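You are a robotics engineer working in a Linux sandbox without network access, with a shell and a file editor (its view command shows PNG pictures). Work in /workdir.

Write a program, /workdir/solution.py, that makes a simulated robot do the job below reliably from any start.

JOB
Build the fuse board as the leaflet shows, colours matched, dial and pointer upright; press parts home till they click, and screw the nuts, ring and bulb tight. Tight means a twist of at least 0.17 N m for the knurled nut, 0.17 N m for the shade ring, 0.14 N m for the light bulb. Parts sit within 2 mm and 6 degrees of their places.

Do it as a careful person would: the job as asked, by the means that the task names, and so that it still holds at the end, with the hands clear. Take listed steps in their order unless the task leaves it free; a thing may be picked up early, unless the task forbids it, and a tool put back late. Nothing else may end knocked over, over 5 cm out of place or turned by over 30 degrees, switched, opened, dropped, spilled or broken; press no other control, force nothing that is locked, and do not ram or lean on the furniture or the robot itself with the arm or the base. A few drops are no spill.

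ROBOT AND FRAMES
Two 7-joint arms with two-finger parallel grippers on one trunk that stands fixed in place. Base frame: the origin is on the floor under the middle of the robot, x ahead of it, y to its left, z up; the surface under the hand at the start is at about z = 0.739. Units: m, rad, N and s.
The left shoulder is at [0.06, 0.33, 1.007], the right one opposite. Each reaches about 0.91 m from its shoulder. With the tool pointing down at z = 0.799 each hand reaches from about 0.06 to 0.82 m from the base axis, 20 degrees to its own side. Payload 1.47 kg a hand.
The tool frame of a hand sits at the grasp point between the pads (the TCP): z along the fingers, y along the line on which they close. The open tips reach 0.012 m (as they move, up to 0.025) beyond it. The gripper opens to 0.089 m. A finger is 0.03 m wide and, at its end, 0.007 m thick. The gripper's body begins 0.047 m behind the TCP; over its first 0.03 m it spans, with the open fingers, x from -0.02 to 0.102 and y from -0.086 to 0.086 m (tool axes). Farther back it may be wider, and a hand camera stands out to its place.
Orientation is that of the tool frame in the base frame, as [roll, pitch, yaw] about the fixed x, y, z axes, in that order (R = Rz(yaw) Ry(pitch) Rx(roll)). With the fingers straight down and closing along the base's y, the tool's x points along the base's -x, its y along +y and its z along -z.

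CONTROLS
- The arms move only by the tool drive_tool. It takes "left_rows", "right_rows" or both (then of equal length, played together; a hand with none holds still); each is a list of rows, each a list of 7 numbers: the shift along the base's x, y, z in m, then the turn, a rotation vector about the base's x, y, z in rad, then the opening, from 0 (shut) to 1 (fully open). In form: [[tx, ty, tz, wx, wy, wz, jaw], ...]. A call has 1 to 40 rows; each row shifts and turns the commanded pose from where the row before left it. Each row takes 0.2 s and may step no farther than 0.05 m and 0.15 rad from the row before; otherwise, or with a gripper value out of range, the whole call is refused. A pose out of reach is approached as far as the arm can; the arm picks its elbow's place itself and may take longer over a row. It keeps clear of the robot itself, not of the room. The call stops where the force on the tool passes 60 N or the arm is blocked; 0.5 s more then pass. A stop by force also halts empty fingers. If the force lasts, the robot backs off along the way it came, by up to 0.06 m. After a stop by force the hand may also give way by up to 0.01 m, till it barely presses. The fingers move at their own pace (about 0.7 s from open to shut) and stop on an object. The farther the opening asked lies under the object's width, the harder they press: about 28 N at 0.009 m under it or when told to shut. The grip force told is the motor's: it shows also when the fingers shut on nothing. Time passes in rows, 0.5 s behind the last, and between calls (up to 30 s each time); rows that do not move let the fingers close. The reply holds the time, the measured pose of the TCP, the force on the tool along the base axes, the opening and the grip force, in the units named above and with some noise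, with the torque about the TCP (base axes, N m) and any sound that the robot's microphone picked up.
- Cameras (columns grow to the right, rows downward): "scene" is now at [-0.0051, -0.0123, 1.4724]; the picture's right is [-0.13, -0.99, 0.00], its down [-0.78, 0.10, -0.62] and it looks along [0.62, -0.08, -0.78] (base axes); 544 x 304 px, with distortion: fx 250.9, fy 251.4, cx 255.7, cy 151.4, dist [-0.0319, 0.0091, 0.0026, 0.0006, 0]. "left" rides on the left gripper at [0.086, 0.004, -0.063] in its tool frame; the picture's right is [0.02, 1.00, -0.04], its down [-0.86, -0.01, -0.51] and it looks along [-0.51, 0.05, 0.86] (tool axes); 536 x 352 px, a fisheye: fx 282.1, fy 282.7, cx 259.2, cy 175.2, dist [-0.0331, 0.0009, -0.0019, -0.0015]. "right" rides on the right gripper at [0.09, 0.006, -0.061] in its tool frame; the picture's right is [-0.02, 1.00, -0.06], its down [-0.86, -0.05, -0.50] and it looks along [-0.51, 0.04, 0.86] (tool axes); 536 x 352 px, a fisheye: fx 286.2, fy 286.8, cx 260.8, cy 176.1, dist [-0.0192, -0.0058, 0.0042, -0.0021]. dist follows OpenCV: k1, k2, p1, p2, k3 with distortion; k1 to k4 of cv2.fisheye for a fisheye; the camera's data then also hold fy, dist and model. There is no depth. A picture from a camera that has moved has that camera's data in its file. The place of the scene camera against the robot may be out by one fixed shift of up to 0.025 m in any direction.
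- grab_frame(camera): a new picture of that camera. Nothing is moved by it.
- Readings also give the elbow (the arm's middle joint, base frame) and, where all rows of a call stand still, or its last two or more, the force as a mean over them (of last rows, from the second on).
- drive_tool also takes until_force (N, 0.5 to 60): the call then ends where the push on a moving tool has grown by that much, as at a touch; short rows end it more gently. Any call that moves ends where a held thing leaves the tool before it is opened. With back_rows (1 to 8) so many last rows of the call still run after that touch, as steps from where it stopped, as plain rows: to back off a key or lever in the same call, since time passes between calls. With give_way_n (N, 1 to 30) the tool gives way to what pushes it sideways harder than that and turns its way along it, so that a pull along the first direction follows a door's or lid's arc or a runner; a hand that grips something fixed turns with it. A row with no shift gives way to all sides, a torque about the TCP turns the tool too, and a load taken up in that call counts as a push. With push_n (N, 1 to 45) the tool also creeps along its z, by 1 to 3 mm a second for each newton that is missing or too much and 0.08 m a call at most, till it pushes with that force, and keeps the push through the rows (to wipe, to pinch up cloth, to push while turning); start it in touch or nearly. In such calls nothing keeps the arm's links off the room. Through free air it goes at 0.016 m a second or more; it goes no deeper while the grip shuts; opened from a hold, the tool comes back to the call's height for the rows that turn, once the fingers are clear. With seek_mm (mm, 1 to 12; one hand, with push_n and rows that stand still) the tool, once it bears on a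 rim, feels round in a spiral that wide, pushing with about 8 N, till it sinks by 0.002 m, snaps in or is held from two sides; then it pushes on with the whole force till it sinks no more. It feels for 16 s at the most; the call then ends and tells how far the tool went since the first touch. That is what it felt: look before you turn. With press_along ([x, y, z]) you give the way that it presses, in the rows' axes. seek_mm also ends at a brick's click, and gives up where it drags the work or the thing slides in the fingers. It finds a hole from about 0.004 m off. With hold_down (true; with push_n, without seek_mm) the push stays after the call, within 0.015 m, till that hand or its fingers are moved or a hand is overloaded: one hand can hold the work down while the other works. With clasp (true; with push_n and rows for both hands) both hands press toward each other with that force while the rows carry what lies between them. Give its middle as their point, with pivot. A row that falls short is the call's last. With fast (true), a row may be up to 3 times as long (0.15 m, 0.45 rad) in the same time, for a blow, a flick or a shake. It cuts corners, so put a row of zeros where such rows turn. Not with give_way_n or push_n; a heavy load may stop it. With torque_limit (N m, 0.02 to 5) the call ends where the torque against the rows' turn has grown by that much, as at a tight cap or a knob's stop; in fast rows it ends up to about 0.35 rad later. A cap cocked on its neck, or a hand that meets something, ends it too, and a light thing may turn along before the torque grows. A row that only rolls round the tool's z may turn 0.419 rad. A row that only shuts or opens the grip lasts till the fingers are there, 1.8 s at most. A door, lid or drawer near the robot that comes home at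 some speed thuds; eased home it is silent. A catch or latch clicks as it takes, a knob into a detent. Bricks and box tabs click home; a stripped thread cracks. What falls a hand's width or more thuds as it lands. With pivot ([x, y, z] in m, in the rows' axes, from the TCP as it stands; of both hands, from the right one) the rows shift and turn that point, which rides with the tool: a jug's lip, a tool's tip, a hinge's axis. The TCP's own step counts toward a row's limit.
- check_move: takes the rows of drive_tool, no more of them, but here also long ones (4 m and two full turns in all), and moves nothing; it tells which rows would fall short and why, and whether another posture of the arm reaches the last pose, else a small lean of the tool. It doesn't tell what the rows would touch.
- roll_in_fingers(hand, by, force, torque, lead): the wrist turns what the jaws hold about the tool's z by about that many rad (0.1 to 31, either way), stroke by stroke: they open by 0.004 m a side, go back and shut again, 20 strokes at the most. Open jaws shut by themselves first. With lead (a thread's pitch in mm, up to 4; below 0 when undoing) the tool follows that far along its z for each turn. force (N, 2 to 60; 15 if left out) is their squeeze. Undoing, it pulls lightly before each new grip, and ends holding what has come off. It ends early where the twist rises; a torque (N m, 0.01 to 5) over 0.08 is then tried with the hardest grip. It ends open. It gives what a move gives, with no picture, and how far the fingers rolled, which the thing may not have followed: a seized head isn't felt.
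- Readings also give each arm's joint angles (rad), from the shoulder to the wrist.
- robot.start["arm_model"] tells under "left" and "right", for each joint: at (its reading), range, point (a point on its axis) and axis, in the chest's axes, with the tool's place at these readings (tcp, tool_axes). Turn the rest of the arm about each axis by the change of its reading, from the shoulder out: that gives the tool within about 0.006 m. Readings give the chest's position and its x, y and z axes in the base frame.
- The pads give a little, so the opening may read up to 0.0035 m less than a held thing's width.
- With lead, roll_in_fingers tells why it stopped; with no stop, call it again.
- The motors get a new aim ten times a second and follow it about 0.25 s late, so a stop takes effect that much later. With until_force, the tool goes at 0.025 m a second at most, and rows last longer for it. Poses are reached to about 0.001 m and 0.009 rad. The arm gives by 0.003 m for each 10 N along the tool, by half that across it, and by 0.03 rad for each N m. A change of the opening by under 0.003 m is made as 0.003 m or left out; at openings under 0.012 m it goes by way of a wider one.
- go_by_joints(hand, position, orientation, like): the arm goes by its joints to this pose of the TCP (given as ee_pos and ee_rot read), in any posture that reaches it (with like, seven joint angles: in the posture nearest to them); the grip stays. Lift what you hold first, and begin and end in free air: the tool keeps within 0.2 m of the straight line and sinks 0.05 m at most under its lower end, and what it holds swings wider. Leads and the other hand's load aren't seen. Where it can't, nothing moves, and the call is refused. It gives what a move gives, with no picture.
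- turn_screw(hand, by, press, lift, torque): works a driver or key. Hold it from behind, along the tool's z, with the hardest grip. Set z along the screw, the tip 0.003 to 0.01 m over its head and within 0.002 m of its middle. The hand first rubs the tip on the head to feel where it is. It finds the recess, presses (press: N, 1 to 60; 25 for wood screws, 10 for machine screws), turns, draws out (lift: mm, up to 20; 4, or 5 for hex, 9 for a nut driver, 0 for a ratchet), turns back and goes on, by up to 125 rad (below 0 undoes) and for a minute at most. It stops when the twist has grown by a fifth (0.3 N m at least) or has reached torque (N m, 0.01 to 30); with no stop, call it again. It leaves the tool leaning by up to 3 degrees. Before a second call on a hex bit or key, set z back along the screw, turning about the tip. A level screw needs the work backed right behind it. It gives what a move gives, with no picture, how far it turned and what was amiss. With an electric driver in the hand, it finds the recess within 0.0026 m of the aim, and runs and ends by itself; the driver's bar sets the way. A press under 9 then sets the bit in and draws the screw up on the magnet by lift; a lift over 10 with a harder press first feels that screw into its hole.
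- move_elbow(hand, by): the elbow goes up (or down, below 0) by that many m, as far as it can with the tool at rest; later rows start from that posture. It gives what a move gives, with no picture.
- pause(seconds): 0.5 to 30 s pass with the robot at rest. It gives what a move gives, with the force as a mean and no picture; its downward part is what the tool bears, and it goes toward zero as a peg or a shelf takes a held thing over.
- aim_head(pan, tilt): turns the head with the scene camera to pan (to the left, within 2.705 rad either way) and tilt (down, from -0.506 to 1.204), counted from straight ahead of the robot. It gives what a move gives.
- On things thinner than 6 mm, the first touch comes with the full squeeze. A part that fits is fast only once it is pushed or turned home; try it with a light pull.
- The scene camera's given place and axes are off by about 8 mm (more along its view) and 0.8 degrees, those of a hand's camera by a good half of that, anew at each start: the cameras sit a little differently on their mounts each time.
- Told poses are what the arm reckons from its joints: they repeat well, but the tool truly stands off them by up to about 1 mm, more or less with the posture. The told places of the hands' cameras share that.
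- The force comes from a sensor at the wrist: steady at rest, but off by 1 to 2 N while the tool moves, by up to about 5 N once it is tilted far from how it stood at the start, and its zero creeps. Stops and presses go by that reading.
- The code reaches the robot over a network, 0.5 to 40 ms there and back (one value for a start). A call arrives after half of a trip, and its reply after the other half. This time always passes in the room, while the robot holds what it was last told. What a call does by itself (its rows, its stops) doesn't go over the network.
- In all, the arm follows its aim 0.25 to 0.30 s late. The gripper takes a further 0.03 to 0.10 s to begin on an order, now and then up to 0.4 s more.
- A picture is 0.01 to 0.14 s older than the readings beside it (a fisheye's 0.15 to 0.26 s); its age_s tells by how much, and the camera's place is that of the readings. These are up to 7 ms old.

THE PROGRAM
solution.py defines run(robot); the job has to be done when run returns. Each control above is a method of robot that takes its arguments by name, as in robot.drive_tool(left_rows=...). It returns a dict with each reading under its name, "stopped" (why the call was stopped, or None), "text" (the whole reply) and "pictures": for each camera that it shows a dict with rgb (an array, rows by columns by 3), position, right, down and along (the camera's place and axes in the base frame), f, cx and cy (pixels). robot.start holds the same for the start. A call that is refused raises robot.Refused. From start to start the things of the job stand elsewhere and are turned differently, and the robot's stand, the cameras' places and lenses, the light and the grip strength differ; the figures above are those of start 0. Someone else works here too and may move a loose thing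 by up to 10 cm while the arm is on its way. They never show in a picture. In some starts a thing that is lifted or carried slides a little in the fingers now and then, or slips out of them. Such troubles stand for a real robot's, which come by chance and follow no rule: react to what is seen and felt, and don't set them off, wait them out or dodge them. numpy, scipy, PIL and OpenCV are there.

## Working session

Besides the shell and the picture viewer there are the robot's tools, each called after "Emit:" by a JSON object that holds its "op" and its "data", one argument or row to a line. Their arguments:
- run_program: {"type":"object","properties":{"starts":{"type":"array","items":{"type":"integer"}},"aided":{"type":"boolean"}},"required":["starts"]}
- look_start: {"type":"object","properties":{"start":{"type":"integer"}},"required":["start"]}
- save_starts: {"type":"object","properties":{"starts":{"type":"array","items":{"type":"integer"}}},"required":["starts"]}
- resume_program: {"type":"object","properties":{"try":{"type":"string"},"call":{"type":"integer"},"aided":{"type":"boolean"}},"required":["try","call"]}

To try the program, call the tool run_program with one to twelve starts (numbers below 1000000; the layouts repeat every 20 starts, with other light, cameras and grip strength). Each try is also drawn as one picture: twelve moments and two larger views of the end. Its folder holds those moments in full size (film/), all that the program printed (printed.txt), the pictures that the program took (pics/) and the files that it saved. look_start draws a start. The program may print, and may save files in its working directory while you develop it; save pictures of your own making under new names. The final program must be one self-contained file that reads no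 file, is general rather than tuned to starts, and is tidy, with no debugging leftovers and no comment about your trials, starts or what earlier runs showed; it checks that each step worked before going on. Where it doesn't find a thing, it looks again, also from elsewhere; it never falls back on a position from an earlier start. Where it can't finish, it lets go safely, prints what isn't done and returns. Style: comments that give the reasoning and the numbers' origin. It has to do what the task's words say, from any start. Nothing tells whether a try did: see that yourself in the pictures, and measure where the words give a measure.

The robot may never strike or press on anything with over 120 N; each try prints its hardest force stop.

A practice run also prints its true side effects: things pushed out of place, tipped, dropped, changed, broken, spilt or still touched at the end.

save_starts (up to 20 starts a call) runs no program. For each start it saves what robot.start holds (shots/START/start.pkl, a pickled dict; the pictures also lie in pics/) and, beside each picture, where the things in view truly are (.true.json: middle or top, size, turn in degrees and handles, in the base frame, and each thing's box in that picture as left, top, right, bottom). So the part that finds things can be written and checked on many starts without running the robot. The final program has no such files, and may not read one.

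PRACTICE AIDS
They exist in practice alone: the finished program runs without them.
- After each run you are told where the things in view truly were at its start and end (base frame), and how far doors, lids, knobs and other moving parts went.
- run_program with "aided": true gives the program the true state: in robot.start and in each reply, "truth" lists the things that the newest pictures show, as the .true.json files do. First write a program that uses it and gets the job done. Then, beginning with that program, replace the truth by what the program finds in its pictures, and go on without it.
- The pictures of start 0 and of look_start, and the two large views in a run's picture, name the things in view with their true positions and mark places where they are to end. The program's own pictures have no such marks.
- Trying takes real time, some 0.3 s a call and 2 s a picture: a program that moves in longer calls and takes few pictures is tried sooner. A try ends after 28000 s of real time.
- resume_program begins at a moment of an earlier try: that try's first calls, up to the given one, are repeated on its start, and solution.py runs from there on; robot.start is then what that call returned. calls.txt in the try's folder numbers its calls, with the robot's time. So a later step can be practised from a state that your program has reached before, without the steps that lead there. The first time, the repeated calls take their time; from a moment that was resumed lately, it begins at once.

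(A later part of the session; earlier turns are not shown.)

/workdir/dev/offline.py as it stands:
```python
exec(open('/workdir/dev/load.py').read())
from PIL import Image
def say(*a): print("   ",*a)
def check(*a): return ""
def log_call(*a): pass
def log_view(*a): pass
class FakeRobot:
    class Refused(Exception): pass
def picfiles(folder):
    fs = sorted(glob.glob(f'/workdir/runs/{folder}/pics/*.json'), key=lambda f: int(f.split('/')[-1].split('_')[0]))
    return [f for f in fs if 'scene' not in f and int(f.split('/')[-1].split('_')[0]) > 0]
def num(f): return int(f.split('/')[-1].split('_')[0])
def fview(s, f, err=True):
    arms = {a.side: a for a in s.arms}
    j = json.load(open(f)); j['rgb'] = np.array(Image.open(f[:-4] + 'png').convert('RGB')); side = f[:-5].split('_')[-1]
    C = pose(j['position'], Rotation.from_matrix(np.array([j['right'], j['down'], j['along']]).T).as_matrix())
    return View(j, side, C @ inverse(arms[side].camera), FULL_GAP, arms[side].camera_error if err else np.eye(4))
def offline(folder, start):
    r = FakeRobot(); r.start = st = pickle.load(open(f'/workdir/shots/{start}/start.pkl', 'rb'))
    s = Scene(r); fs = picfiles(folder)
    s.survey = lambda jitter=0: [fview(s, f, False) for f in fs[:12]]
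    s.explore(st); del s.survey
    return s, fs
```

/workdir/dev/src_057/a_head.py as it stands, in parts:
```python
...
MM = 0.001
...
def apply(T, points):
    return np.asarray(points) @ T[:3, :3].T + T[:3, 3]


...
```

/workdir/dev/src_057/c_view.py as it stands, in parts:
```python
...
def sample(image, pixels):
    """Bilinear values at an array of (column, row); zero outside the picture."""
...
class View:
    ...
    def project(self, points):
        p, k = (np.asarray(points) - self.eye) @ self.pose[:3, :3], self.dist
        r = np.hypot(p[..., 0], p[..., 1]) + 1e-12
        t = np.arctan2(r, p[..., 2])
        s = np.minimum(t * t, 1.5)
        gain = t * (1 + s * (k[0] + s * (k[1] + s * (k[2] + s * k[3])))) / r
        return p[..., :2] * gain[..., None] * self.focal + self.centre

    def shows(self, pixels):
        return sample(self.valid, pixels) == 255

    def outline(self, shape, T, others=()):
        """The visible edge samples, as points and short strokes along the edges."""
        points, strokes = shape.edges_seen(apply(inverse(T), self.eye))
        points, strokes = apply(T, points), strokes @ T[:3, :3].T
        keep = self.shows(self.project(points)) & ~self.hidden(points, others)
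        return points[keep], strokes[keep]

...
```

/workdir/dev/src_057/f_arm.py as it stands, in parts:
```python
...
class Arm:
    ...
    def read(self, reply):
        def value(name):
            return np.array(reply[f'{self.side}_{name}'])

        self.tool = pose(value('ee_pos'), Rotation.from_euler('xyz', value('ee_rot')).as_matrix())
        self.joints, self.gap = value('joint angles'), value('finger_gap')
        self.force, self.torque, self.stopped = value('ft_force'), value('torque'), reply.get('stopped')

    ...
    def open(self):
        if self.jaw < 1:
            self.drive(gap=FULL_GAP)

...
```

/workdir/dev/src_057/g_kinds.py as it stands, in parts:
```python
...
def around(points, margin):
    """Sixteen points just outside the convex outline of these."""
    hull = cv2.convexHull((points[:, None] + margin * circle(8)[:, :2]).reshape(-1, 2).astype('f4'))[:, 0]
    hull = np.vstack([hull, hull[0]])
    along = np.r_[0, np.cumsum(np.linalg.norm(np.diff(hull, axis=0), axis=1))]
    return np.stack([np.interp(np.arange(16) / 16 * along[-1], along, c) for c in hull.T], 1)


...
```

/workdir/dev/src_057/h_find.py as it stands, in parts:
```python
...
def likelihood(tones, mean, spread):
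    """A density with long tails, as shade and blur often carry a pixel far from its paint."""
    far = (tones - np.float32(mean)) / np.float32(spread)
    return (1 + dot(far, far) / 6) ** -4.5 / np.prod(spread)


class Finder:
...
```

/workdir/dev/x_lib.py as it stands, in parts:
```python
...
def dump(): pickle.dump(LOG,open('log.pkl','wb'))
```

View /workdir/v/a.png

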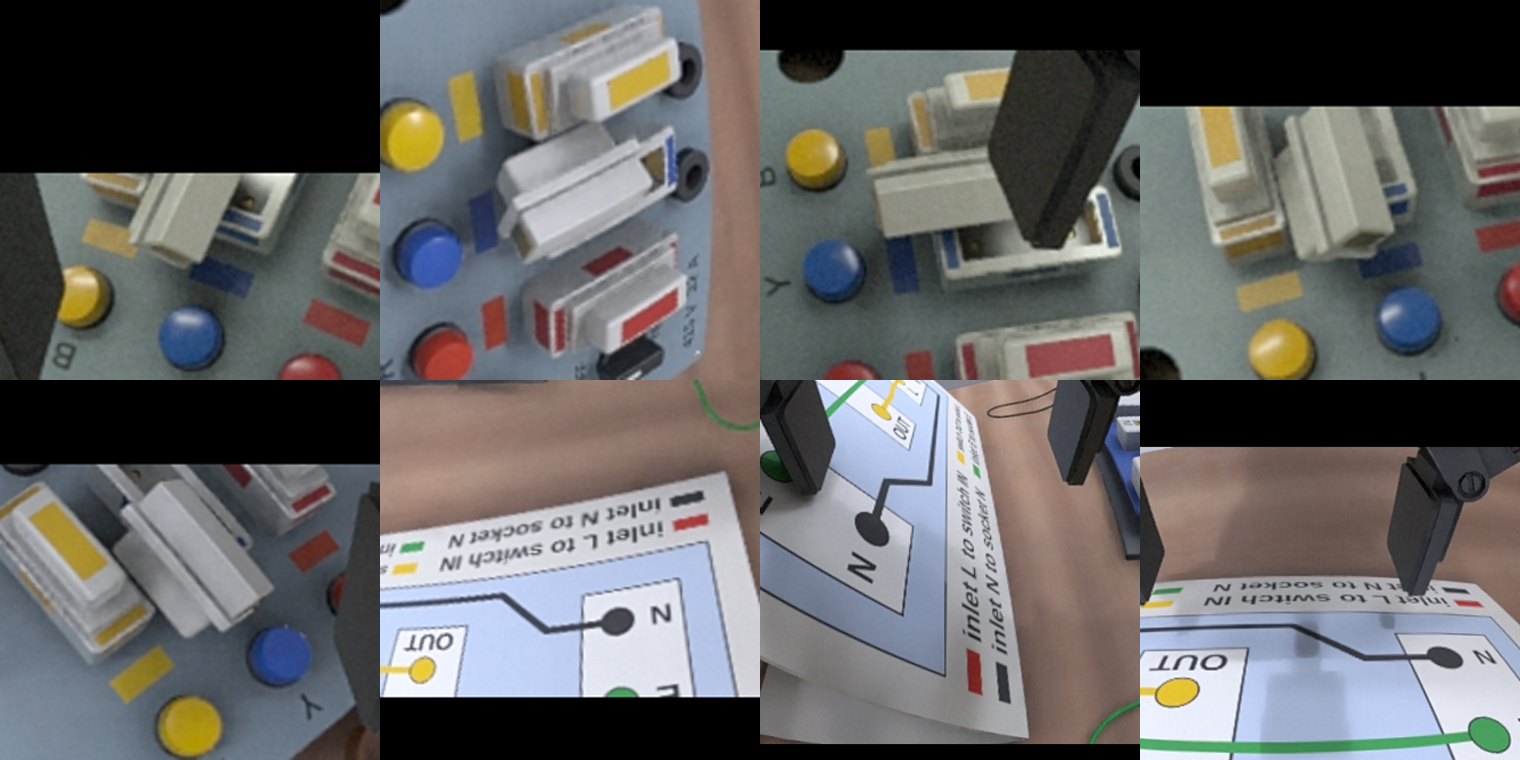

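```bash
cd /workdir && ls shots | tr '\n' ' '; echo; ls runs/057_start130/pics | head -8; ls runs/044_start100 runs/044_start100/pics | head -20; ls -d runs/04[0134]_* | sed 's/.*start//' | tr '\n' ' '; cat src/e_bench.py
```

```text
0 1 10 11 12 127 13 14 142 143 15 16 17 18 19 2 20 21 22 23 24 25 26 27 28 29 3 30 31 32 33 34 35 36 37 38 39 4 5 6 7 8 9 
000_left.json
000_left.png
000_right.json
000_right.png
000_scene.json
000_scene.png
005_left.json
005_left.png
runs/044_start100:
calls.txt
film
film.png
log.pkl
pics
printed.txt
solution.py
tape.pkl

runs/044_start100/pics:
000_left.json
000_left.png
000_right.json
000_right.png
000_scene.json
000_scene.png
005_left.json
005_left.png
008_left.json
20 25 29 34 35 36 37 38 39 53 61 62 63 64 66 67 68 70 71 72 80 81 83 84 85 87 89 93 94 95 96 97 100 101 102 106 108 110 111 112 113 116 98 99 

# ---------------------------------------------------------------------------------------------
# The room that the arms have: a height map of the bench, the wall on its left, the other arm.

CELL = 2.5 * MM
MAP_CORNER, MAP_SIZE = np.array([0.1, -0.85]), (420, 680)
TALLEST = 0.30      # the leaflet

# Balls that hold the left arm's links, as (x, y, z, radius) in the frames of the elbow, the wrist
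# and the tool; measured in the head's pictures. The right arm is their mirror image.
ELBOW_BALLS = np.array([(0, 0, 0, 0.065), (0, 0.08, 0, 0.065), (-0.07, 0.08, 0.02, 0.07),
                        (-0.078, 0.03, 0.11, 0.06), (-0.078, 0, 0.2, 0.05), (-0.078, -0.02, 0.28, 0.06)])
WRIST_BALLS = np.array([(0, -0.02, 0, 0.06), (0, 0.05, -0.03, 0.06), (-0.06, 0.035, -0.03, 0.06),
                        (-0.076, 0, 0.02, 0.05), (-0.076, 0, 0.07, 0.045)])
HAND_BALLS = np.array([(0, 0, -0.1, 0.075), (0.075, 0, -0.07, 0.045), (0, 0, -0.02, 0.06)])
# In the base frame: the arms' feet, the beam that bears them, and the head's post.
TRUNK_BALLS = np.array([(0.06, y, z, 0.085) for y in (-0.33, 0.33) for z in (0.8, 0.9, 1.0)]
                       + [(0.02, y, 0.68, 0.14) for y in (-0.2, -0.1, 0, 0.1, 0.2)]
                       + [(-0.03, 0, z, 0.12) for z in (0.8, 0.9, 1.0, 1.1, 1.2, 1.3, 1.45)])


def disc(radius):
    return cv2.getStructuringElement(cv2.MORPH_ELLIPSE, (2 * radius + 1, 2 * radius + 1))


def carried(frames, points):
    """The points as each of a stack of frames carries them."""
    return points @ frames[:, :3, :3].transpose(0, 2, 1) + frames[:, None, :3, 3]


def finger_points(gap):
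    # Sections of a finger: distance from its tip, thickness, half width (mm).
    sections = ((0, 7, 15), (8, 9, 15), (16, 11, 15), (27, 14, 15), (42, 22, 16), (58, 33, 18), (75, 42, 20))
    return np.array([(x * half * MM, side * (gap / 2 + y * MM), fingertip(gap) - back * MM)
                     for back, thickness, half in sections for y in (0, thickness)
                     for x in (-1, -0.5, 0, 0.5, 1) for side in (-1, 1)])


# Points 8 mm inside the gripper's body and its camera.
BODY_POINTS = np.vstack([0.051 * circle(16) + z * Z for z in (-0.085, -0.11, -0.135, -0.16)]
                        + list(itertools.product((0.055, 0.075, 0.096), (-0.015, 0.015), (-0.055, -0.1))))


def arm_balls(side, joints):
    """Centres (for each posture) and radii of the arm's balls; the hand's three come last."""
    frames, mirror = link_frames(side, joints), (1, 1 if side == 'left' else -1, 1)
    balls = (ELBOW_BALLS, WRIST_BALLS, HAND_BALLS)
    return (np.concatenate([carried(T, b[:, :3] * mirror) for T, b in zip(frames, balls)], 1),
            np.vstack(balls)[:, 3])


class Bench:
    def __init__(self):
        self.top = 0.739        # as the task tells it, till it is measured
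        self.wall = None        # normal and offset
        self.wood = {}          # the wood's tones in each camera
        self.clear = np.full(MAP_SIZE, TALLEST, 'f4')       # the least height seen through
        self.bumps = []         # tool poses on the way to which the hand met something
        self.maps = None

    def places(self, cells, height=0.0):
        return np.insert(MAP_CORNER + cells * CELL, 2, self.top + height, axis=-1)

    def cells(self, points):
        return ((points[..., :2] - MAP_CORNER) / CELL).round().astype('i4').clip(0, np.subtract(MAP_SIZE, 1))

    def grid(self, stride, height=0.0):
        return self.places(np.moveaxis(np.indices(MAP_SIZE)[:, ::stride, ::stride], 0, -1), height)

    def learn_wood(self, views):
        """Most of the bench before the robot is bare, and wood is warmer than what lies on it."""
        near = self.grid(3)
        near = near[(np.abs(near[..., :2] - (0.45, -0.05)) < (0.12, 0.4)).all(2)]
        for side in {view.side for view in views}:
            tones = np.vstack([sample(v.tones, v.project(near))[v.shows(v.project(near))]
                               for v in views if v.side == side])
            warmth = tones[:, 0] + tones[:, 1]
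            wood = np.median(tones[warmth > np.median(warmth)], 0)
            for _ in range(3):
                wood = np.median(tones[np.linalg.norm((tones - wood)[:, :2], axis=1) < 0.12], 0)
            self.wood[side] = wood

    def bare(self, view):
        """The pixels that show bare wood: its hue, no edge, and part of a large patch."""
        hue = np.linalg.norm((view.tones - self.wood[view.side])[..., :2], axis=2)
        slope = np.sqrt(sum(cv2.Sobel(view.tones, -1, i, 1 - i) ** 2 for i in (0, 1)).sum(2)) / 8
        mask = ((cv2.blur(hue, (3, 3)) < 0.11) & (slope < 0.055) & (view.valid > 0)).astype('u1')
        _, labels, stats, _ = cv2.connectedComponentsWithStats(cv2.morphologyEx(mask, cv2.MORPH_OPEN, disc(2)))
        return ((labels > 0) & (stats[labels, cv2.CC_STAT_AREA] > 400)).astype('u1')

    def carve(self, view):
        """Where bare wood shows through a place, nothing stands that high."""
        bare = self.bare(view)
        for height in (0, 0.015, 0.03, 0.045, 0.06, 0.08):
            cells = np.argwhere(self.clear > height + MM)
            cells = cells[np.abs(cells - self.cells(view.eye)).max(1) < 0.6 / CELL]
            seen = sample(bare, view.project(self.places(cells, height))) > 0
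            self.clear[tuple(cells[seen].T)] = height

    def find_wall(self):
        """The wall runs along the wood's left edge, some 2 cm beyond it."""
        wood = cv2.morphologyEx((self.clear == 0).astype('u1'), cv2.MORPH_OPEN, disc(4))
        rows = np.flatnonzero(wood.any(1))[::2]
        edge = self.places(np.c_[rows, MAP_SIZE[1] - 1 - wood[rows, ::-1].argmax(1)])
        normals = circle(720)[130:231]
        offsets = normals @ edge.T
        beyond = offsets[:, None, :] - offsets[:, :, None]
        support = (np.exp(-(beyond / (5 * MM)) ** 2) - 2 * (beyond > 12 * MM)).sum(2)
        i, j = np.unravel_index(support.argmax(), support.shape)
        self.wall = normals[i], max(offsets[i, j], normals[i] @ SHOULDER['left'] + 0.1) + 0.015

    def stamp(self, things):
        heights = np.zeros(MAP_SIZE, 'f4')
        pieces = [apply(T, corners) for shape, T in things for corners in shape.corners]
        for points in sorted(pieces, key=lambda p: p[:, 2].max()):
            outline = cv2.convexHull(self.cells(points)[:, ::-1].astype('i4'))
            cv2.fillConvexPoly(heights, outline, points[:, 2].max() - self.top)
        return heights

    def vacate(self, things):
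        self.clear[cv2.dilate(self.stamp(things), disc(5)) > 0] = 0

    def block(self, things, height):
        self.clear[self.stamp(things) > 0] = height

    def furnish(self, things, taken=()):
        """Makes the height maps, widened for fingers, gripper and arm, with these (shape, pose).

        taken: things that are about to be picked up, and so are in nobody's way.
        """
        known = self.stamp(things)
        unknown = np.where(cv2.dilate(known + self.stamp(taken), disc(5)) > 0, 0, self.clear)
        # What was never seen through is taken to rise like the leaflet: by 3 in 2 from its front
        # edge, and steeply from its sides.
        seen, rows = unknown == 0, np.arange(MAP_SIZE[0], dtype='f4')[:, None]
        behind = (rows - np.maximum(np.maximum.accumulate(rows * seen), seen.argmax(0))).clip(0)
        inside = cv2.distanceTransform((~seen).astype('u1'), cv2.DIST_L2, 3)
        ramp = (0.012 + np.minimum(1.5 * behind, 4 * inside) * CELL).astype('f4')
        fine = np.maximum(cv2.dilate(known, disc(1)), np.minimum(unknown, ramp))
        self.maps = fine, cv2.dilate(fine, disc(4)), cv2.dilate(fine, disc(4), iterations=5)

    def free_spots(self, radius):
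        """Roomy places to set a part down: handy for the left arm, for the right, and for both."""
        grid = self.grid(1)
        room = cv2.distanceTransform((self.maps[0] == 0).astype('u1'), cv2.DIST_L2, 5) * CELL - radius
        awkward = [np.abs(np.linalg.norm((grid - at)[..., :2], axis=2) - 0.42) for at in SHOULDER.values()]
        walled = (grid @ self.wall[0] - self.wall[1] + 0.25).clip(0)
        worth = room.clip(None, 0.07) - (room < 0.02) - 0.2 * walled - 0.03 * np.abs(grid[..., 1])
        best = {(worth - 0.8 * a ** 2).argmax() for a in (*awkward, np.maximum(*awkward))}
        return grid.reshape(-1, 3)[sorted(best)]

    def headroom(self, points, level):
        cells = self.cells(points)
        over = points[..., 2] - self.top - self.maps[level][cells[..., 0], cells[..., 1]]
        return np.minimum(over, self.wall[1] - points @ self.wall[0])

    def hand_room(self, tools, gap, level=0):
        """The least clearance of the gripper at each of these poses."""
        return np.minimum(self.headroom(carried(tools, finger_points(gap)), level).min(1),
                          self.headroom(carried(tools, BODY_POINTS), 1).min(1) - 11 * MM)

    def arm_room(self, arm, joints, other_joints):
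        """The least clearance of the links, for each posture, to the room and the rest of the robot."""
        centres, radii = arm_balls(arm.side, joints)
        room = (self.headroom(centres[:, :-3], 2) - radii[:-3]).min(1)
        others, sizes = arm_balls(arm.other.side, other_joints)
        others, sizes = np.vstack([others[0], TRUNK_BALLS[:, :3]]), np.r_[sizes + 0.02, TRUNK_BALLS[:, 3]]
        apart = np.linalg.norm(centres[:, :, None] - others, axis=3) - radii[:, None] - sizes
        return np.minimum(room, apart.min((1, 2)))
```

```bash
cd /workdir && cat src/f_arm.py
```

```text
# ---------------------------------------------------------------------------------------------
# Moving one arm.

TOUCH = 4       # N; the force reads up to 2 N off while the tool moves
SLACK = 0.012   # the open fingers stand so much wider than the part
STROKE = 0.022  # what a 30 mm pad has to spare
DRAG = 0.06     # N m; a thread that runs free takes less
SAG = 0.035     # midway in a long swing, the hand passes some 3 cm lower than even joint steps would take it


def raised(T, height):
    return pose(height * Z) @ T


def tool_down(yaw, lean=0.0):
    """The tool pointing down with its camera towards yaw, its fingers leaning to that side."""
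    return turn(yaw * Z) @ turn(np.pi * X) @ turn(lean * Y)


class Ear:
    """A part snaps as it goes home, and pops if it comes out again."""

    def __init__(self):
        self.clicks = 0         # beyond those of the finished parts; below 0, one of them is loose
        self.popped_at = None

    def hear(self, reply, tool):
        heard = ' '.join(line for line in reply['text'].splitlines() if line.startswith('heard'))
        self.clicks += heard.count('snap') - heard.count('pop')
        if 'pop' in heard:
            self.popped_at = tool


class Arm:
    def __init__(self, robot, side, bench, ear):
        self.robot, self.side, self.bench, self.ear, self.other = robot, side, bench, ear, None
        # The left elbow has to lean away from the wall.
        self.swivels = (0.3, 0.7, 1.1) if side == 'left' else (0.0,)
        self.jaw, self.camera_error = 1.0, np.eye(4)
        self.bias = 0.0         # how much higher than the pictures tell this arm finds things by touch
        self.read(robot.start)
        self.parked = self.joints
        self.camera = inverse(self.tool) @ self.view(robot.start).told

    def read(self, reply):
        def value(name):
            return np.array(reply[f'{self.side}_{name}'])

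        self.tool = pose(value('ee_pos'), Rotation.from_euler('xyz', value('ee_rot')).as_matrix())
        self.joints, self.gap = value('joint angles'), value('finger_gap')
        self.force, self.torque, self.stopped = value('ft_force'), value('torque'), reply.get('stopped')

    def ask(self, control, **arguments):
        try:
            reply = getattr(self.robot, control)(**arguments)
        except self.robot.Refused as refusal:
            say('REFUSED', self.side, arguments, self.joints)  # DEV
            raise Trouble(f'{control} was refused ({refusal})') from None
        self.ear.hear(reply, self.tool)
        return reply

    def call(self, control, **arguments):
        reply = self.ask(control, **arguments)
        self.read(reply)
        log_call(self, reply, control, arguments)  # DEV

    def view(self, reply):
        return View(reply['pictures'][self.side], self.side, self.tool, self.gap, self.camera_error)

    def look(self):
        # A picture is up to 0.26 s old, so the arm has to stand first.
        self.drive()
        reply = self.ask('grab_frame', camera=self.side)
        log_picture(self, reply)  # DEV
        return self.view(reply)

    def drive(self, shift=(0, 0, 0), spin=(0, 0, 0), gap=None, step=0.03, rows=1, **options):
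        """A straight move in equal rows."""
        if gap is not None:
            self.jaw = float(np.clip(gap / FULL_GAP, 0, 1))
        rows = int(max(rows, np.ceil(np.linalg.norm(shift) / step), np.ceil(np.linalg.norm(spin) / 0.1)))
        rows = min(rows, 40)
        row = [*map(float, np.r_[shift, spin] / rows), self.jaw]
        self.call('drive_tool', **{self.side + '_rows': [row] * rows}, **options)

    def open(self):
        if self.jaw < 1:
            self.drive(gap=FULL_GAP)

    def move(self, goal, **options):
        self.drive(goal[:3, 3] - self.tool[:3, 3], turn_of(goal @ inverse(self.tool)), **options)

    def reach(self, goal, **options):
        """Moves to a pose, and takes out the millimetre by which a move falls short."""
        for _ in range(3):
            self.move(goal, **options)
            if self.stopped or distance(self.tool, goal) < 0.3 * MM:
                break
        if self.stopped or distance(self.tool, goal) > 3 * MM:
            raise Trouble('the hand was held up')

    def feel_to(self, goal, slowly=0.008):
        """Goes down to a pose, the last stretch slowly; a touch ends it. Tells the way left."""
        for short, step in ((slowly, 0.005), (0, 0.002)):
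            if self.tool[2, 3] > goal[2, 3] + short + 0.3 * MM:
                self.move(raised(goal, short), step=step, until_force=TOUCH)
                if self.stopped:
                    break
        return self.tool[2, 3] - goal[2, 3]

    def rise_to(self, height):
        for _ in range(2):
            if self.tool[2, 3] < height - 3 * MM:
                self.drive((height - self.tool[2, 3]) * Z, step=0.02)

    def press(self, force, enough, seek=False):
        """From a touch, bears down with a growing force till enough() holds; then eases off.

        The arm gives by 0.5 mm for each newton, and outwards by half of that. So each step aims
        towards the shoulder, and yields to the side force, which would else shove the board away.
        With seek, the tool then slides round in a widening spiral, to find a hole close by.
        """
        zero, aim = self.force, self.tool[:3, 3].copy()
        slant = 0.45 * unit((SHOULDER[self.side] - aim) * (1, 1, 0)) - Z

        def shifts():
            for _ in range(20):
                load = self.force - zero
                if load[2] > force - 1:
                    break
                # The robot gives up a move that lags its aim by 4 cm, so far out the rest is one shove.
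                if np.linalg.norm(lag := aim - self.tool[:3, 3]) > 0.026:
                    yield lag * min(1.1, force / max(1, load[2]) - 1)
                    break
                yield (min(6, 0.6 * (force - load[2]) + 0.5) * slant + 0.5 * load * (1, 1, 0)) * MM
            if seek:
                spiral = np.tile(circle(6), (3, 1)) * np.linspace(1.3, 4, 18)[:, None] * MM
                yield from np.diff(spiral, axis=0, prepend=0, append=0)

        for shift in shifts():
            aim += shift
            self.drive(shift, step=0.05, rows=1 + (np.linalg.norm(shift) < 0.008))
            if self.stopped or enough():
                break
        for _ in range(8):
            load = self.force - zero
            if load[2] < 2 and np.linalg.norm(load) < 4:
                break
            self.drive((-0.55 * max(0, load[2]) * slant + 0.4 * load * (1, 1, 0)) * MM, step=0.01)

    def stroke(self, count, force):
        """Turns the round part between the open fingers clockwise, each pad stroking it in turn.

        It takes count strokes and a few more, till they drag; with no count the pads only touch.
        It ends centred on the part, as felt.
        """
        self.drive(rows=4)
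        zero, middle = self.force, self.tool
        across, sides = middle[:3, 1], {1: SLACK / 2, -1: -SLACK / 2}
        along = cross(Z, across) * (count > 0)

        def go(side, aside):
            self.move(nudged(middle, side * STROKE / 2 * along + aside * across), step=0.004)

        go(-1, 0)
        for number in range(count + 6 if count else 2):
            side = (-1) ** number
            go(-side, sides[side] - side * 2 * MM)
            # The arm only follows in steps of a millimetre.
            for _ in range(8):
                if side * (zero - self.force) @ across > force:
                    break
                self.drive(side * 1.05 * MM * across)
            else:
                break
            self.drive(side * STROKE * along, step=0.004)
            sides[side] = (self.tool - middle)[:3, 3] @ across
            say('stroke', number, 'at %.1f N %.1f drag %.1f' % (sides[side] / MM, side * (zero - self.force) @ across, side * (zero - self.force) @ along))  # DEV
            drag = side * (zero - self.force) @ along
            self.drive(-side * 4 * MM * across)
            if (number >= count and drag > force + 1) or self.ear.clicks < 0:
                break
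        centre = nudged(middle, np.mean(list(sides.values())) * across)
        for _ in range(8):
            self.move(centre)
            if abs((self.tool - centre)[:3, 3] @ across) < 0.2 * MM:
                break

    def winding(self, wanted):
        """How far the wrist has to roll back to have this much left to turn clockwise.

        Driven past its stop, it would swing the elbow out instead and drag the work along.
        """
        return max(0, self.joints[6] * JOINT_SIGN[self.side][6] + wanted - JOINT_HIGH[6])

    def twist(self, torque, width, axis):
        """Grips the part between the fingers gently and turns it on by degrees. Tells whether it bore the twist.

        As far as the pads hold, it goes on to 0.09 N m more: that much only comes at the thread's end.
        """
        self.drive(gap=width + 4 * MM, rows=4)
        zero, twists, borne = self.torque[2], [0.0], 0
        self.drive(gap=width + 0.3 * MM)
        self.drive(gap=0)
        while len(twists) < (60 if max(twists) > DRAG else 13) and borne < torque + 0.09:
            if self.ear.clicks < 0 or self.winding(0.05):
                break
            # Against the thread's end, each 0.01 rad adds 0.3 N m.
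            angle = 0.03 if len(twists) > 2 and twists[-1] < DRAG else 0.012 if twists[-1] < 0.36 else 0
            self.drive(spin=-angle * Z, pivot=((axis - self.tool[:3, 3]) * (1, 1, 0)).tolist())
            twists.append(self.torque[2] - zero)
            borne = max(borne, min(twists[-2:]))        # a single reading may be off
        self.drive(gap=width + SLACK)
        say('twists', *np.round(twists[1:], 2))  # DEV
        return borne >= torque

    def postures(self, tools, rise=0.0):
        """Joint angles for each pose raised by rise, from where the arm can go straight down to it.

        They are NaN where there are none that keep the links clear. The other arm counts as parked.
        """
        joints = np.full((len(tools), 7), np.nan)
        for bend, swivel in itertools.product((1, -1), self.swivels):
            wanted, below = np.flatnonzero(np.isnan(joints[:, 0])), None
            for height in sorted({0, rise}):
                found = joint_angles(self.side, raised(tools[wanted], height), swivel, bend)
                # With a nearly straight wrist, a short move of the tool would whirl the forearm.
                good = np.abs(found[:, 5]) > 0.2
                if below is not None:
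                    good &= np.abs(found - below).max(1) < 0.7
                good[good] = self.bench.arm_room(self, found[good], self.other.parked) > 0
                wanted, below = wanted[good], found[good]
            joints[wanted] = below
        return joints

    def rooms(self, joints, load, sag=0.0):
        """What the links, the gripper and the load have to spare on their way, for each posture."""
        tools, bench = link_frames(self.side, joints)[2], self.bench
        tools[:, 2, 3] -= sag
        points = carried(tools, np.vstack([finger_points(self.gap)[:20], *load]))
        return (bench.arm_room(self, joints, self.other.joints), bench.hand_room(tools, self.gap, 1) - 0.012,
                bench.headroom(points, 1).min(1) - 0.012,
                points[..., 2].min(1) - bench.top - 0.05)       # a part may have been moved unseen

    def way_is_clear(self, start, end, load, sag):
        joints = np.linspace(start, end, 3 + int(np.abs(end - start).max() / 0.06))
        path = link_frames(self.side, joints)[2][:, :3, 3]
        length = np.linalg.norm(np.diff(path, axis=0), axis=1).sum()
        sag = sag * min(1, length / 0.25) * np.sin(np.linspace(0, np.pi, len(path)))
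        # An end that is already tight may be left, or reached, without coming any closer.
        free = all(room.min() > min(0, room[0], room[-1]) - 2 * MM for room in self.rooms(joints, load, sag))
        line = np.linspace(path[0], path[-1], 20)
        astray = np.linalg.norm(path[:, None] - line, axis=2).min(1).max()
        return free and astray < 0.18 and path[:, 2].min() > line[:, 2].min() - 0.04

    def routes(self, joints, load):
        """Clear ways to a posture, as lists of way points: the fewest and the lowest first."""
        start, goal = self.joints, link_frames(self.side, joints)[2][0]
        if self.way_is_clear(start, joints, load, SAG):
            yield []
        halfway = link_frames(self.side, (start + joints) / 2)[2][0]
        ready = pose(SHOULDER[self.side] * (1, 0.5, 1) + (0.36, 0, 0.03))
        tools = [nudged(T, lift * Z + back * unit(SHOULDER[self.side] - T[:3, 3]))
                 for lift, back in ((0.03, 0), (0.06, 0), (0.1, 0.02), (0.17, 0.08))
                 for T in (halfway, self.tool, goal)]
        ways = self.postures(np.array(tools + [ready @ tool_down(yaw) for yaw in (0, -1.6, 1.6)]))
        ways = np.vstack([(start + joints) / 2, ways[~np.isnan(ways[:, 0])]])
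        # Close to the wall the elbow needs a detour too; postures picked by chance provide it.
        for count, sag in ((0, SAG), (150, SAG), (150, SAG / 2), (600, 0)):
            tries = np.vstack([ways, np.linspace(start, joints, count) + CHANCE.normal(0, 0.4, (count, 7))])
            tries = tries[within_limits(tries * JOINT_SIGN[self.side]) & (np.min(self.rooms(tries, load), 0) > 0)]
            detours = np.linalg.norm(tries - start, axis=1) + np.linalg.norm(tries - joints, axis=1)
            tries = tries[np.argsort(link_frames(self.side, tries)[2][:, 2, 3] + 0.05 * detours)]
            firsts = [q for q in tries if self.way_is_clear(start, q, load, sag)]
            yield from ([q] for q in firsts if self.way_is_clear(q, joints, load, sag))
            lasts = [q for q in tries if self.way_is_clear(q, joints, load, sag)]
            pairs = sorted(itertools.product(firsts, lasts), key=lambda pair: np.linalg.norm(pair[0] - pair[1]))
            yield from (pair for pair in pairs[:300] if self.way_is_clear(*pair, load, sag))

    def swing_to(self, joints):
        """Goes straight by the joints. What the robot refuses as a whole, it mostly takes in short pieces."""
        def accepted(q):
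            T = link_frames(self.side, q)[2][0]
            try:
                self.call('go_by_joints', hand=self.side, position=T[:3, 3].tolist(), like=q.tolist(),
                          orientation=Rotation.from_matrix(T[:3, :3]).as_euler('xyz').tolist())
            except Trouble:
                return False
            if self.stopped:
                raise Trouble('the way was cut short')
            return True

        if not accepted(joints):
            pieces = np.linspace(self.joints, joints, 2 + int(np.abs(joints - self.joints).max() / 0.35))[1:]
            if not [accepted(q) for q in pieces][-1] and np.abs(joints - self.joints).max() < 0.45:
                self.reach(link_frames(self.side, joints)[2][0], until_force=3 * TOUCH)
        if np.abs(joints - self.joints).max() >= 0.45:
            raise Trouble('the arm did not get there')

    def travel(self, joints, load=()):
        """Goes to a posture on a clear way. load: points of a held part, in the tool's frame."""
        start = self.joints
        for stops in itertools.islice(self.routes(joints, load), 3):
            with contextlib.suppress(Trouble):
                for q in [*stops, joints]:
                    self.swing_to(q)
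                    if len(load) and self.gap < 5 * MM:
                        break
                else:
                    return
            if self.joints is not start:
                raise Trouble('the way was cut short')
        raise Trouble('there is no clear way')

    def go_to_best(self, tools, costs):
        """Goes to the cheapest of these poses that it can, counting the joints' way as a cost."""
        joints = self.postures(tools)
        costs = costs + 0.04 * np.abs(joints - self.joints).max(1)
        costs[np.isnan(costs) | (self.bench.hand_room(tools, FULL_GAP, 1) < 0.02)] = np.inf
        for i in np.argsort(costs)[:min(6, np.isfinite(costs).sum())]:
            with contextlib.suppress(Trouble):
                return self.travel(joints[i])
        raise Trouble('no pose within reach')

    def park(self):
        """Draws the hand back before its own shoulder, out of the other's way."""
        side = np.sign(SHOULDER[self.side][1])
        places = [(0.3, side * y, 1.08) for y in (0.48, 0.42, 0.36, 0.3, 0.24)]
        if np.linalg.norm(self.tool[:3, 3] - places, axis=1).min() > 0.01:
            self.go_to_best(np.array([pose(at) @ tool_down(0) for at in places]), np.arange(5.0))
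        self.parked = self.joints

    def look_at(self, point, span, jitter=0.0):
        """A picture of a point, from as steeply above and as near to span away as the arm can."""
        tools, costs = [], []
        outward = np.arctan2(*(point - SHOULDER[self.side])[1::-1])
        for slant, yaw in [(0, 0), *itertools.product((0.2, 0.4, 0.6, 0.8), (-0.5, 0, 0.5))]:
            sight = pose(point) @ tool_down(outward + yaw, slant)
            for roll, farther in itertools.product(np.arange(-3, 5) * np.pi / 4, (0, 0.04, 0.08, 0.13)):
                # The picture's up is the tool's x.
                tools.append(sight @ pose(-(span + farther) * Z) @ turn((roll + np.pi / 2) * Z))
                costs.append(slant ** 2 + 3 * farther + 0.02 * abs(roll))
        stale = [distance(T, self.tool @ self.camera) < 0.06 for T in tools]
        self.go_to_best(np.array(tools) @ inverse(self.camera), costs + jitter * (CHANCE.random(len(costs)) + stale))
        self.open()
        return self.look()
```

Emit:
{"op": "save_starts", "data": {
  "starts": [120,121,122,123,124,125,126,128,129,130,131,132,133,134,135,136,137,138,139,140]
}}

```text
shots/120: start.pkl, pics/000_scene.true.json, pics/000_right.true.json, pics/000_left.true.json
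shots/121: start.pkl, pics/000_scene.true.json, pics/000_right.true.json, pics/000_left.true.json
shots/122: start.pkl, pics/000_scene.true.json, pics/000_right.true.json, pics/000_left.true.json
shots/123: start.pkl, pics/000_scene.true.json, pics/000_right.true.json, pics/000_left.true.json
shots/124: start.pkl, pics/000_scene.true.json, pics/000_right.true.json, pics/000_left.true.json
shots/125: start.pkl, pics/000_scene.true.json, pics/000_right.true.json, pics/000_left.true.json
shots/126: start.pkl, pics/000_scene.true.json, pics/000_right.true.json, pics/000_left.true.json
shots/128: start.pkl, pics/000_scene.true.json, pics/000_right.true.json, pics/000_left.true.json
shots/129: start.pkl, pics/000_scene.true.json, pics/000_right.true.json, pics/000_left.true.json
shots/130: start.pkl, pics/000_scene.true.json, pics/000_right.true.json, pics/000_left.true.json
shots/131: start.pkl, pics/000_scene.true.json, pics/000_right.true.json, pics/000_left.true.json
shots/132: start.pkl, pics/000_scene.true.json, pics/000_right.true.json, pics/000_left.true.json
shots/133: start.pkl, pics/000_scene.true.json, pics/000_right.true.json, pics/000_left.true.json
shots/134: start.pkl, pics/000_scene.true.json, pics/000_right.true.json, pics/000_left.true.json
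shots/135: start.pkl, pics/000_scene.true.json, pics/000_right.true.json, pics/000_left.true.json
shots/136: start.pkl, pics/000_scene.true.json, pics/000_right.true.json, pics/000_left.true.json
shots/137: start.pkl, pics/000_scene.true.json, pics/000_right.true.json, pics/000_left.true.json
shots/138: start.pkl, pics/000_scene.true.json, pics/000_right.true.json, pics/000_left.true.json
shots/139: start.pkl, pics/000_scene.true.json, pics/000_right.true.json, pics/000_left.true.json
shots/140: start.pkl, pics/000_scene.true.json, pics/000_right.true.json, pics/000_left.true.json
```

Emit:
{"op": "save_starts", "data": {
  "starts": [141,144,145,146,147,148,149,53,61,62,63,64,66,67,68,70,71,72,80,81]
}}

```text
shots/141: start.pkl, pics/000_scene.true.json, pics/000_right.true.json, pics/000_left.true.json
shots/144: start.pkl, pics/000_scene.true.json, pics/000_right.true.json, pics/000_left.true.json
shots/145: start.pkl, pics/000_scene.true.json, pics/000_right.true.json, pics/000_left.true.json
shots/146: start.pkl, pics/000_scene.true.json, pics/000_right.true.json, pics/000_left.true.json
shots/147: start.pkl, pics/000_scene.true.json, pics/000_right.true.json, pics/000_left.true.json
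shots/148: start.pkl, pics/000_scene.true.json, pics/000_right.true.json, pics/000_left.true.json
shots/149: start.pkl, pics/000_scene.true.json, pics/000_right.true.json, pics/000_left.true.json
shots/53: start.pkl, pics/000_scene.true.json, pics/000_right.true.json, pics/000_left.true.json
shots/61: start.pkl, pics/000_scene.true.json, pics/000_right.true.json, pics/000_left.true.json
shots/62: start.pkl, pics/000_scene.true.json, pics/000_right.true.json, pics/000_left.true.json
shots/63: start.pkl, pics/000_scene.true.json, pics/000_right.true.json, pics/000_left.true.json
shots/64: start.pkl, pics/000_scene.true.json, pics/000_right.true.json, pics/000_left.true.json
shots/66: start.pkl, pics/000_scene.true.json, pics/000_right.true.json, pics/000_left.true.json
shots/67: start.pkl, pics/000_scene.true.json, pics/000_right.true.json, pics/000_left.true.json
shots/68: start.pkl, pics/000_scene.true.json, pics/000_right.true.json, pics/000_left.true.json
shots/70: start.pkl, pics/000_scene.true.json, pics/000_right.true.json, pics/000_left.true.json
shots/71: start.pkl, pics/000_scene.true.json, pics/000_right.true.json, pics/000_left.true.json
shots/72: start.pkl, pics/000_scene.true.json, pics/000_right.true.json, pics/000_left.true.json
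shots/80: start.pkl, pics/000_scene.true.json, pics/000_right.true.json, pics/000_left.true.json
shots/81: start.pkl, pics/000_scene.true.json, pics/000_right.true.json, pics/000_left.true.json
```

Emit:
{"op": "save_starts", "data": {
  "starts": [83,84,85,87,89,93,94,95,96,97,98,99,100,101,102,106,108,110,111,112]
}}

```text
shots/83: start.pkl, pics/000_scene.true.json, pics/000_right.true.json, pics/000_left.true.json
shots/84: start.pkl, pics/000_scene.true.json, pics/000_right.true.json, pics/000_left.true.json
shots/85: start.pkl, pics/000_scene.true.json, pics/000_right.true.json, pics/000_left.true.json
shots/87: start.pkl, pics/000_scene.true.json, pics/000_right.true.json, pics/000_left.true.json
shots/89: start.pkl, pics/000_scene.true.json, pics/000_right.true.json, pics/000_left.true.json
shots/93: start.pkl, pics/000_scene.true.json, pics/000_right.true.json, pics/000_left.true.json
shots/94: start.pkl, pics/000_scene.true.json, pics/000_right.true.json, pics/000_left.true.json
shots/95: start.pkl, pics/000_scene.true.json, pics/000_right.true.json, pics/000_left.true.json
shots/96: start.pkl, pics/000_scene.true.json, pics/000_right.true.json, pics/000_left.true.json
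shots/97: start.pkl, pics/000_scene.true.json, pics/000_right.true.json, pics/000_left.true.json
shots/98: start.pkl, pics/000_scene.true.json, pics/000_right.true.json, pics/000_left.true.json
shots/99: start.pkl, pics/000_scene.true.json, pics/000_right.true.json, pics/000_left.true.json
shots/100: start.pkl, pics/000_scene.true.json, pics/000_right.true.json, pics/000_left.true.json
shots/101: start.pkl, pics/000_scene.true.json, pics/000_right.true.json, pics/000_left.true.json
shots/102: start.pkl, pics/000_scene.true.json, pics/000_right.true.json, pics/000_left.true.json
shots/106: start.pkl, pics/000_scene.true.json, pics/000_right.true.json, pics/000_left.true.json
shots/108: start.pkl, pics/000_scene.true.json, pics/000_right.true.json, pics/000_left.true.json
shots/110: start.pkl, pics/000_scene.true.json, pics/000_right.true.json, pics/000_left.true.json
shots/111: start.pkl, pics/000_scene.true.json, pics/000_right.true.json, pics/000_left.true.json
shots/112: start.pkl, pics/000_scene.true.json, pics/000_right.true.json, pics/000_left.true.json
```

```bash
cd /workdir && mkdir -p /tmp/sg && cat > /tmp/collect.py <<'EOF'
exec(open('/workdir/dev/offline.py').read())
say=lambda *a:None
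ex=Finder.examine
def ringterms(self,shape,T,views,others):
    out=[]
    for view in views:
        edges = view.project(view.outline(shape, T, others)[0])
        if len(edges)<8: continue
        r=[]
        for mm in (2.5,8):
            ring = around(edges, 2 + mm * MM * view.focal[0] / np.linalg.norm(view.eye - T[:3, 3]))
            t=sample(view.tones,ring); wood=self.bench.wood[view.side].copy()
            alike = np.linalg.norm((t - wood)[..., :2], axis=-1) < 0.06
            wood[2]=np.median(np.r_[t[alike][:,2],wood[2]])
            w=likelihood(t,wood,(0.03,0.04,0.17)); sh=view.shows(ring)
            r+=[sh@(w/(w+3)),sh.sum()]
        out.append(r)
    o=np.sum(out,0) if out else np.zeros(4)
    return o[0]/max(o[1],1),o[2]/max(o[3],1)
def examine(self,kind,T,views,others):
    r=ex(self,kind,T,views,others)
    if r[0]>0.2: L.append(dict(kind=kind.name,merit=r[0],terms=self.terms,wood=ringterms(self,kind.shape,r[3],views,others),T=r[3],at=apply(r[3],kind.shape.middle),n=len(views),phase=PH[0]))
    return r
Finder.examine=examine
folders=[f.split('/')[-1] for f in sorted(glob.glob('/workdir/runs/04[01345]_*')+glob.glob('/workdir/runs/05[78]_*'))][::-1]
for fo in folders[int(sys.argv[1])::2]:
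    st=int(fo.split('start')[1])
    if not os.path.exists(f'/workdir/shots/{st}') or os.path.exists(f'/tmp/sg/{fo}.pkl'): continue
    L=[];PH=[0]
    try: s,fs=offline(fo,st)
    except Exception as e: print(fo,e); continue
    for l in L: l['taken']=any(p.pose is l['T'] for p in s.parts)
    pickle.dump(dict(L=L,board=s.board,scale=s.scale,parts=[(p.kind.name,p.pose,p.spot) for p in s.parts]),open(f'/tmp/sg/{fo}.pkl','wb'))
EOF
(python3 /tmp/collect.py 0 > /tmp/c0.log 2>&1 &) ; python3 /tmp/collect.py 1 > /tmp/c1.log 2>&1; ls /tmp/sg | wc -l
```

```text
Still running in the background as job /tmp/bash_jobs.1000/f2d985e17cd3 (pid 18260).
```

```bash
cd /workdir; cat /tmp/c0.log /tmp/c1.log | tail; ls /tmp/sg | wc -l; pgrep -f collect.py; cat > /tmp/an.py <<'EOF'
import glob,pickle,numpy as np,collections
np.set_printoptions(precision=2,suppress=True,linewidth=200)
R={f.split('/')[-1][:-4]:pickle.load(open(f,'rb')) for f in sorted(glob.glob('/tmp/sg/*.pkl'))}
P=collections.defaultdict(list);N=collections.defaultdict(list)
for fo,d in R.items():
    tk=np.array([l['at'] for l in d['L'] if l['taken']])
    Bi=np.linalg.inv(d['board'])
    for l in d['L']:
        l['fo']=fo
        loc=np.abs(Bi[:2,:3]@l['at']+Bi[:2,3])-np.array([.165,.11])*d['scale']
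        if l['taken']: P[l['kind']].append(l)
        elif np.linalg.norm((tk-l['at'])[:,:2],axis=1).min()>0.045 and loc.max()>0.015: N[l['kind']].append(l)
if __name__=='__main__':
  for k in P:
    for nm,S in (('T',P[k]),('F',[l for l in N[k] if l['merit']>0.33 and l['at'][1]>-0.68])):
        if not S: continue
        a=np.array([[l['merit'],*l['terms'],*l['wood']] for l in S]); q=[0,3,10,50] if nm=='T' else [50,90,97,100]
        print('%-14s'%k,nm,'%3d'%len(a),*[n+str(np.percentile(a[:,i],q)) for i,n in enumerate('mcegwW')])
EOF
python3 /tmp/an.py
```

```text
72
neutral block  T  72 m[0.72 0.76 0.77 0.85] c[0.87 0.89 0.91 0.96] e[0.65 0.66 0.67 0.77] g[0.81 0.89 0.98 1.  ] w[0.78 0.88 0.98 1.  ] W[0.77 0.88 0.95 1.  ]
neutral block  F 930 m[0.5  0.57 0.59 0.65] c[0.94 0.99 0.99 1.  ] e[0.48 0.64 0.69 0.76] g[0.55 0.67 0.72 0.87] w[0.39 0.51 0.56 0.68] W[0.42 0.54 0.59 0.85]
fuse carrier   T 216 m[0.53 0.73 0.76 0.81] c[0.81 0.9  0.91 0.95] e[0.37 0.6  0.64 0.71] g[0.86 0.94 0.97 1.  ] w[0.86 0.93 0.97 1.  ] W[0.81 0.88 0.96 1.  ]
fuse carrier   F 569 m[0.44 0.52 0.55 0.59] c[0.9  0.96 0.98 1.  ] e[0.43 0.52 0.56 0.61] g[0.52 0.67 0.73 0.8 ] w[0.29 0.48 0.52 0.63] W[0.33 0.51 0.55 0.77]
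light bulb     T  72 m[0.64 0.69 0.71 0.78] c[0.88 0.89 0.92 0.95] e[0.51 0.55 0.59 0.67] g[0.77 0.83 0.87 0.99] w[0.77 0.83 0.87 0.99] W[0.8  0.82 0.86 1.  ]
light bulb     F 516 m[0.46 0.53 0.55 0.58] c[0.94 0.97 0.98 0.99] e[0.43 0.51 0.54 0.67] g[0.52 0.66 0.71 0.79] w[0.32 0.44 0.5  0.56] W[0.36 0.5  0.55 0.69]
voltmeter      T  72 m[0.59 0.63 0.71 0.81] c[0.75 0.82 0.83 0.89] e[0.58 0.62 0.65 0.77] g[0.66 0.81 0.88 0.98] w[0.65 0.78 0.88 0.98] W[0.61 0.75 0.89 0.99]
voltmeter      F 485 m[0.36 0.4  0.41 0.45] c[0.66 0.77 0.86 0.94] e[0.35 0.45 0.48 0.51] g[0.56 0.67 0.71 0.81] w[0.31 0.5  0.57 0.69] W[0.34 0.54 0.64 0.77]
fuse base      T 216 m[0.59 0.71 0.73 0.79] c[0.57 0.69 0.75 0.84] e[0.6  0.7  0.72 0.78] g[0.9  0.92 0.94 0.99] w[0.87 0.91 0.94 0.99] W[0.76 0.85 0.93 1.  ]
fuse base      F 647 m[0.4  0.46 0.49 0.57] c[0.77 0.81 0.83 0.86] e[0.39 0.49 0.53 0.59] g[0.56 0.68 0.73 0.81] w[0.35 0.5  0.54 0.64] W[0.38 0.54 0.58 0.77]
lamp holder    T  72 m[0.68 0.72 0.76 0.83] c[0.85 0.89 0.9  0.95] e[0.51 0.62 0.65 0.75] g[0.82 0.9  0.95 0.99] w[0.81 0.9  0.95 0.99] W[0.8  0.89 0.94 1.  ]
lamp holder    F 714 m[0.42 0.48 0.51 0.57] c[0.91 0.96 0.99 0.99] e[0.37 0.47 0.5  0.56] g[0.51 0.64 0.69 0.74] w[0.25 0.41 0.5  0.62] W[0.29 0.47 0.53 0.74]
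cable bush     T 144 m[0.44 0.63 0.72 0.86] c[0.7  0.81 0.84 0.92] e[0.4  0.63 0.68 0.83] g[0.55 0.76 0.88 1.  ] w[0.42 0.7  0.87 1.  ] W[0.42 0.66 0.82 1.  ]
cable bush     F 300 m[0.37 0.45 0.48 0.54] c[0.81 0.93 0.95 0.97] e[0.35 0.49 0.54 0.8 ] g[0.5  0.67 0.73 1.  ] w[0.38 0.56 0.62 1.  ] W[0.43 0.61 0.71 1.  ]
brass link     T  72 m[0.41 0.61 0.7  0.78] c[0.11 0.6  0.77 0.94] e[0.19 0.49 0.55 0.67] g[0.84 0.99 1.   1.  ] w[0.84 0.99 1.   1.  ] W[0.69 0.95 1.   1.  ]
brass link     F  44 m[0.35 0.42 0.48 0.52] c[0.63 0.8  0.89 0.91] e[0.31 0.39 0.41 0.47] g[0.69 0.93 0.96 1.  ] w[0.67 0.93 0.94 1.  ] W[0.69 0.9  0.95 1.  ]
knurled nut    T 144 m[0.41 0.56 0.63 0.74] c[0.45 0.52 0.7  0.84] e[0.25 0.51 0.56 0.67] g[0.73 0.91 0.99 1.  ] w[0.73 0.9  0.99 1.  ] W[0.61 0.92 0.98 1.  ]
knurled nut    F  30 m[0.37 0.4  0.43 0.43] c[0.82 0.93 0.95 0.97] e[0.31 0.4  0.53 0.56] g[0.52 0.77 0.98 1.  ] w[0.52 0.77 0.98 1.  ] W[0.5  0.75 0.99 1.  ]
pilot lamp     T 216 m[0.42 0.61 0.66 0.73] c[0.55 0.62 0.71 0.81] e[0.36 0.58 0.61 0.68] g[0.76 0.88 0.97 1.  ] w[0.76 0.87 0.97 1.  ] W[0.69 0.8  0.97 1.  ]
pilot lamp     F 195 m[0.37 0.42 0.44 0.48] c[0.69 0.8  0.85 0.89] e[0.36 0.44 0.48 0.62] g[0.57 0.66 0.7  0.78] w[0.44 0.57 0.62 0.69] W[0.48 0.62 0.66 0.74]
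selector knob  T  72 m[0.65 0.67 0.71 0.79] c[0.74 0.79 0.8  0.87] e[0.58 0.59 0.62 0.72] g[0.8  0.94 1.   1.  ] w[0.77 0.94 1.   1.  ] W[0.7  0.85 0.97 1.  ]
selector knob  F 292 m[0.36 0.41 0.43 0.49] c[0.83 0.94 0.96 0.98] e[0.31 0.41 0.46 0.6 ] g[0.49 0.64 0.69 0.87] w[0.33 0.53 0.59 0.87] W[0.37 0.56 0.61 0.9 ]
bulb stand     T  72 m[0.31 0.36 0.41 0.53] c[0.16 0.24 0.27 0.6 ] e[0.41 0.45 0.48 0.53] g[0.57 0.73 0.85 0.99] w[0.51 0.66 0.84 0.99] W[0.58 0.68 0.8  0.99]
bulb stand     F  76 m[0.35 0.39 0.42 0.51] c[0.61 0.76 0.81 0.84] e[0.39 0.52 0.6  0.71] g[0.56 0.73 0.96 1.  ] w[0.53 0.72 0.95 1.  ] W[0.57 0.74 1.   1.  ]
shade ring     T  72 m[0.48 0.5  0.53 0.69] c[0.45 0.53 0.56 0.72] e[0.37 0.41 0.52 0.65] g[0.86 0.91 0.94 1.  ] w[0.86 0.91 0.93 1.  ] W[0.83 0.84 0.91 1.  ]
shade ring     F   6 m[0.35 0.4  0.41 0.41] c[0.9  0.95 0.97 0.98] e[0.27 0.33 0.35 0.37] g[0.47 0.59 0.62 0.63] w[0.47 0.59 0.62 0.63] W[0.47 0.59 0.65 0.68]
```

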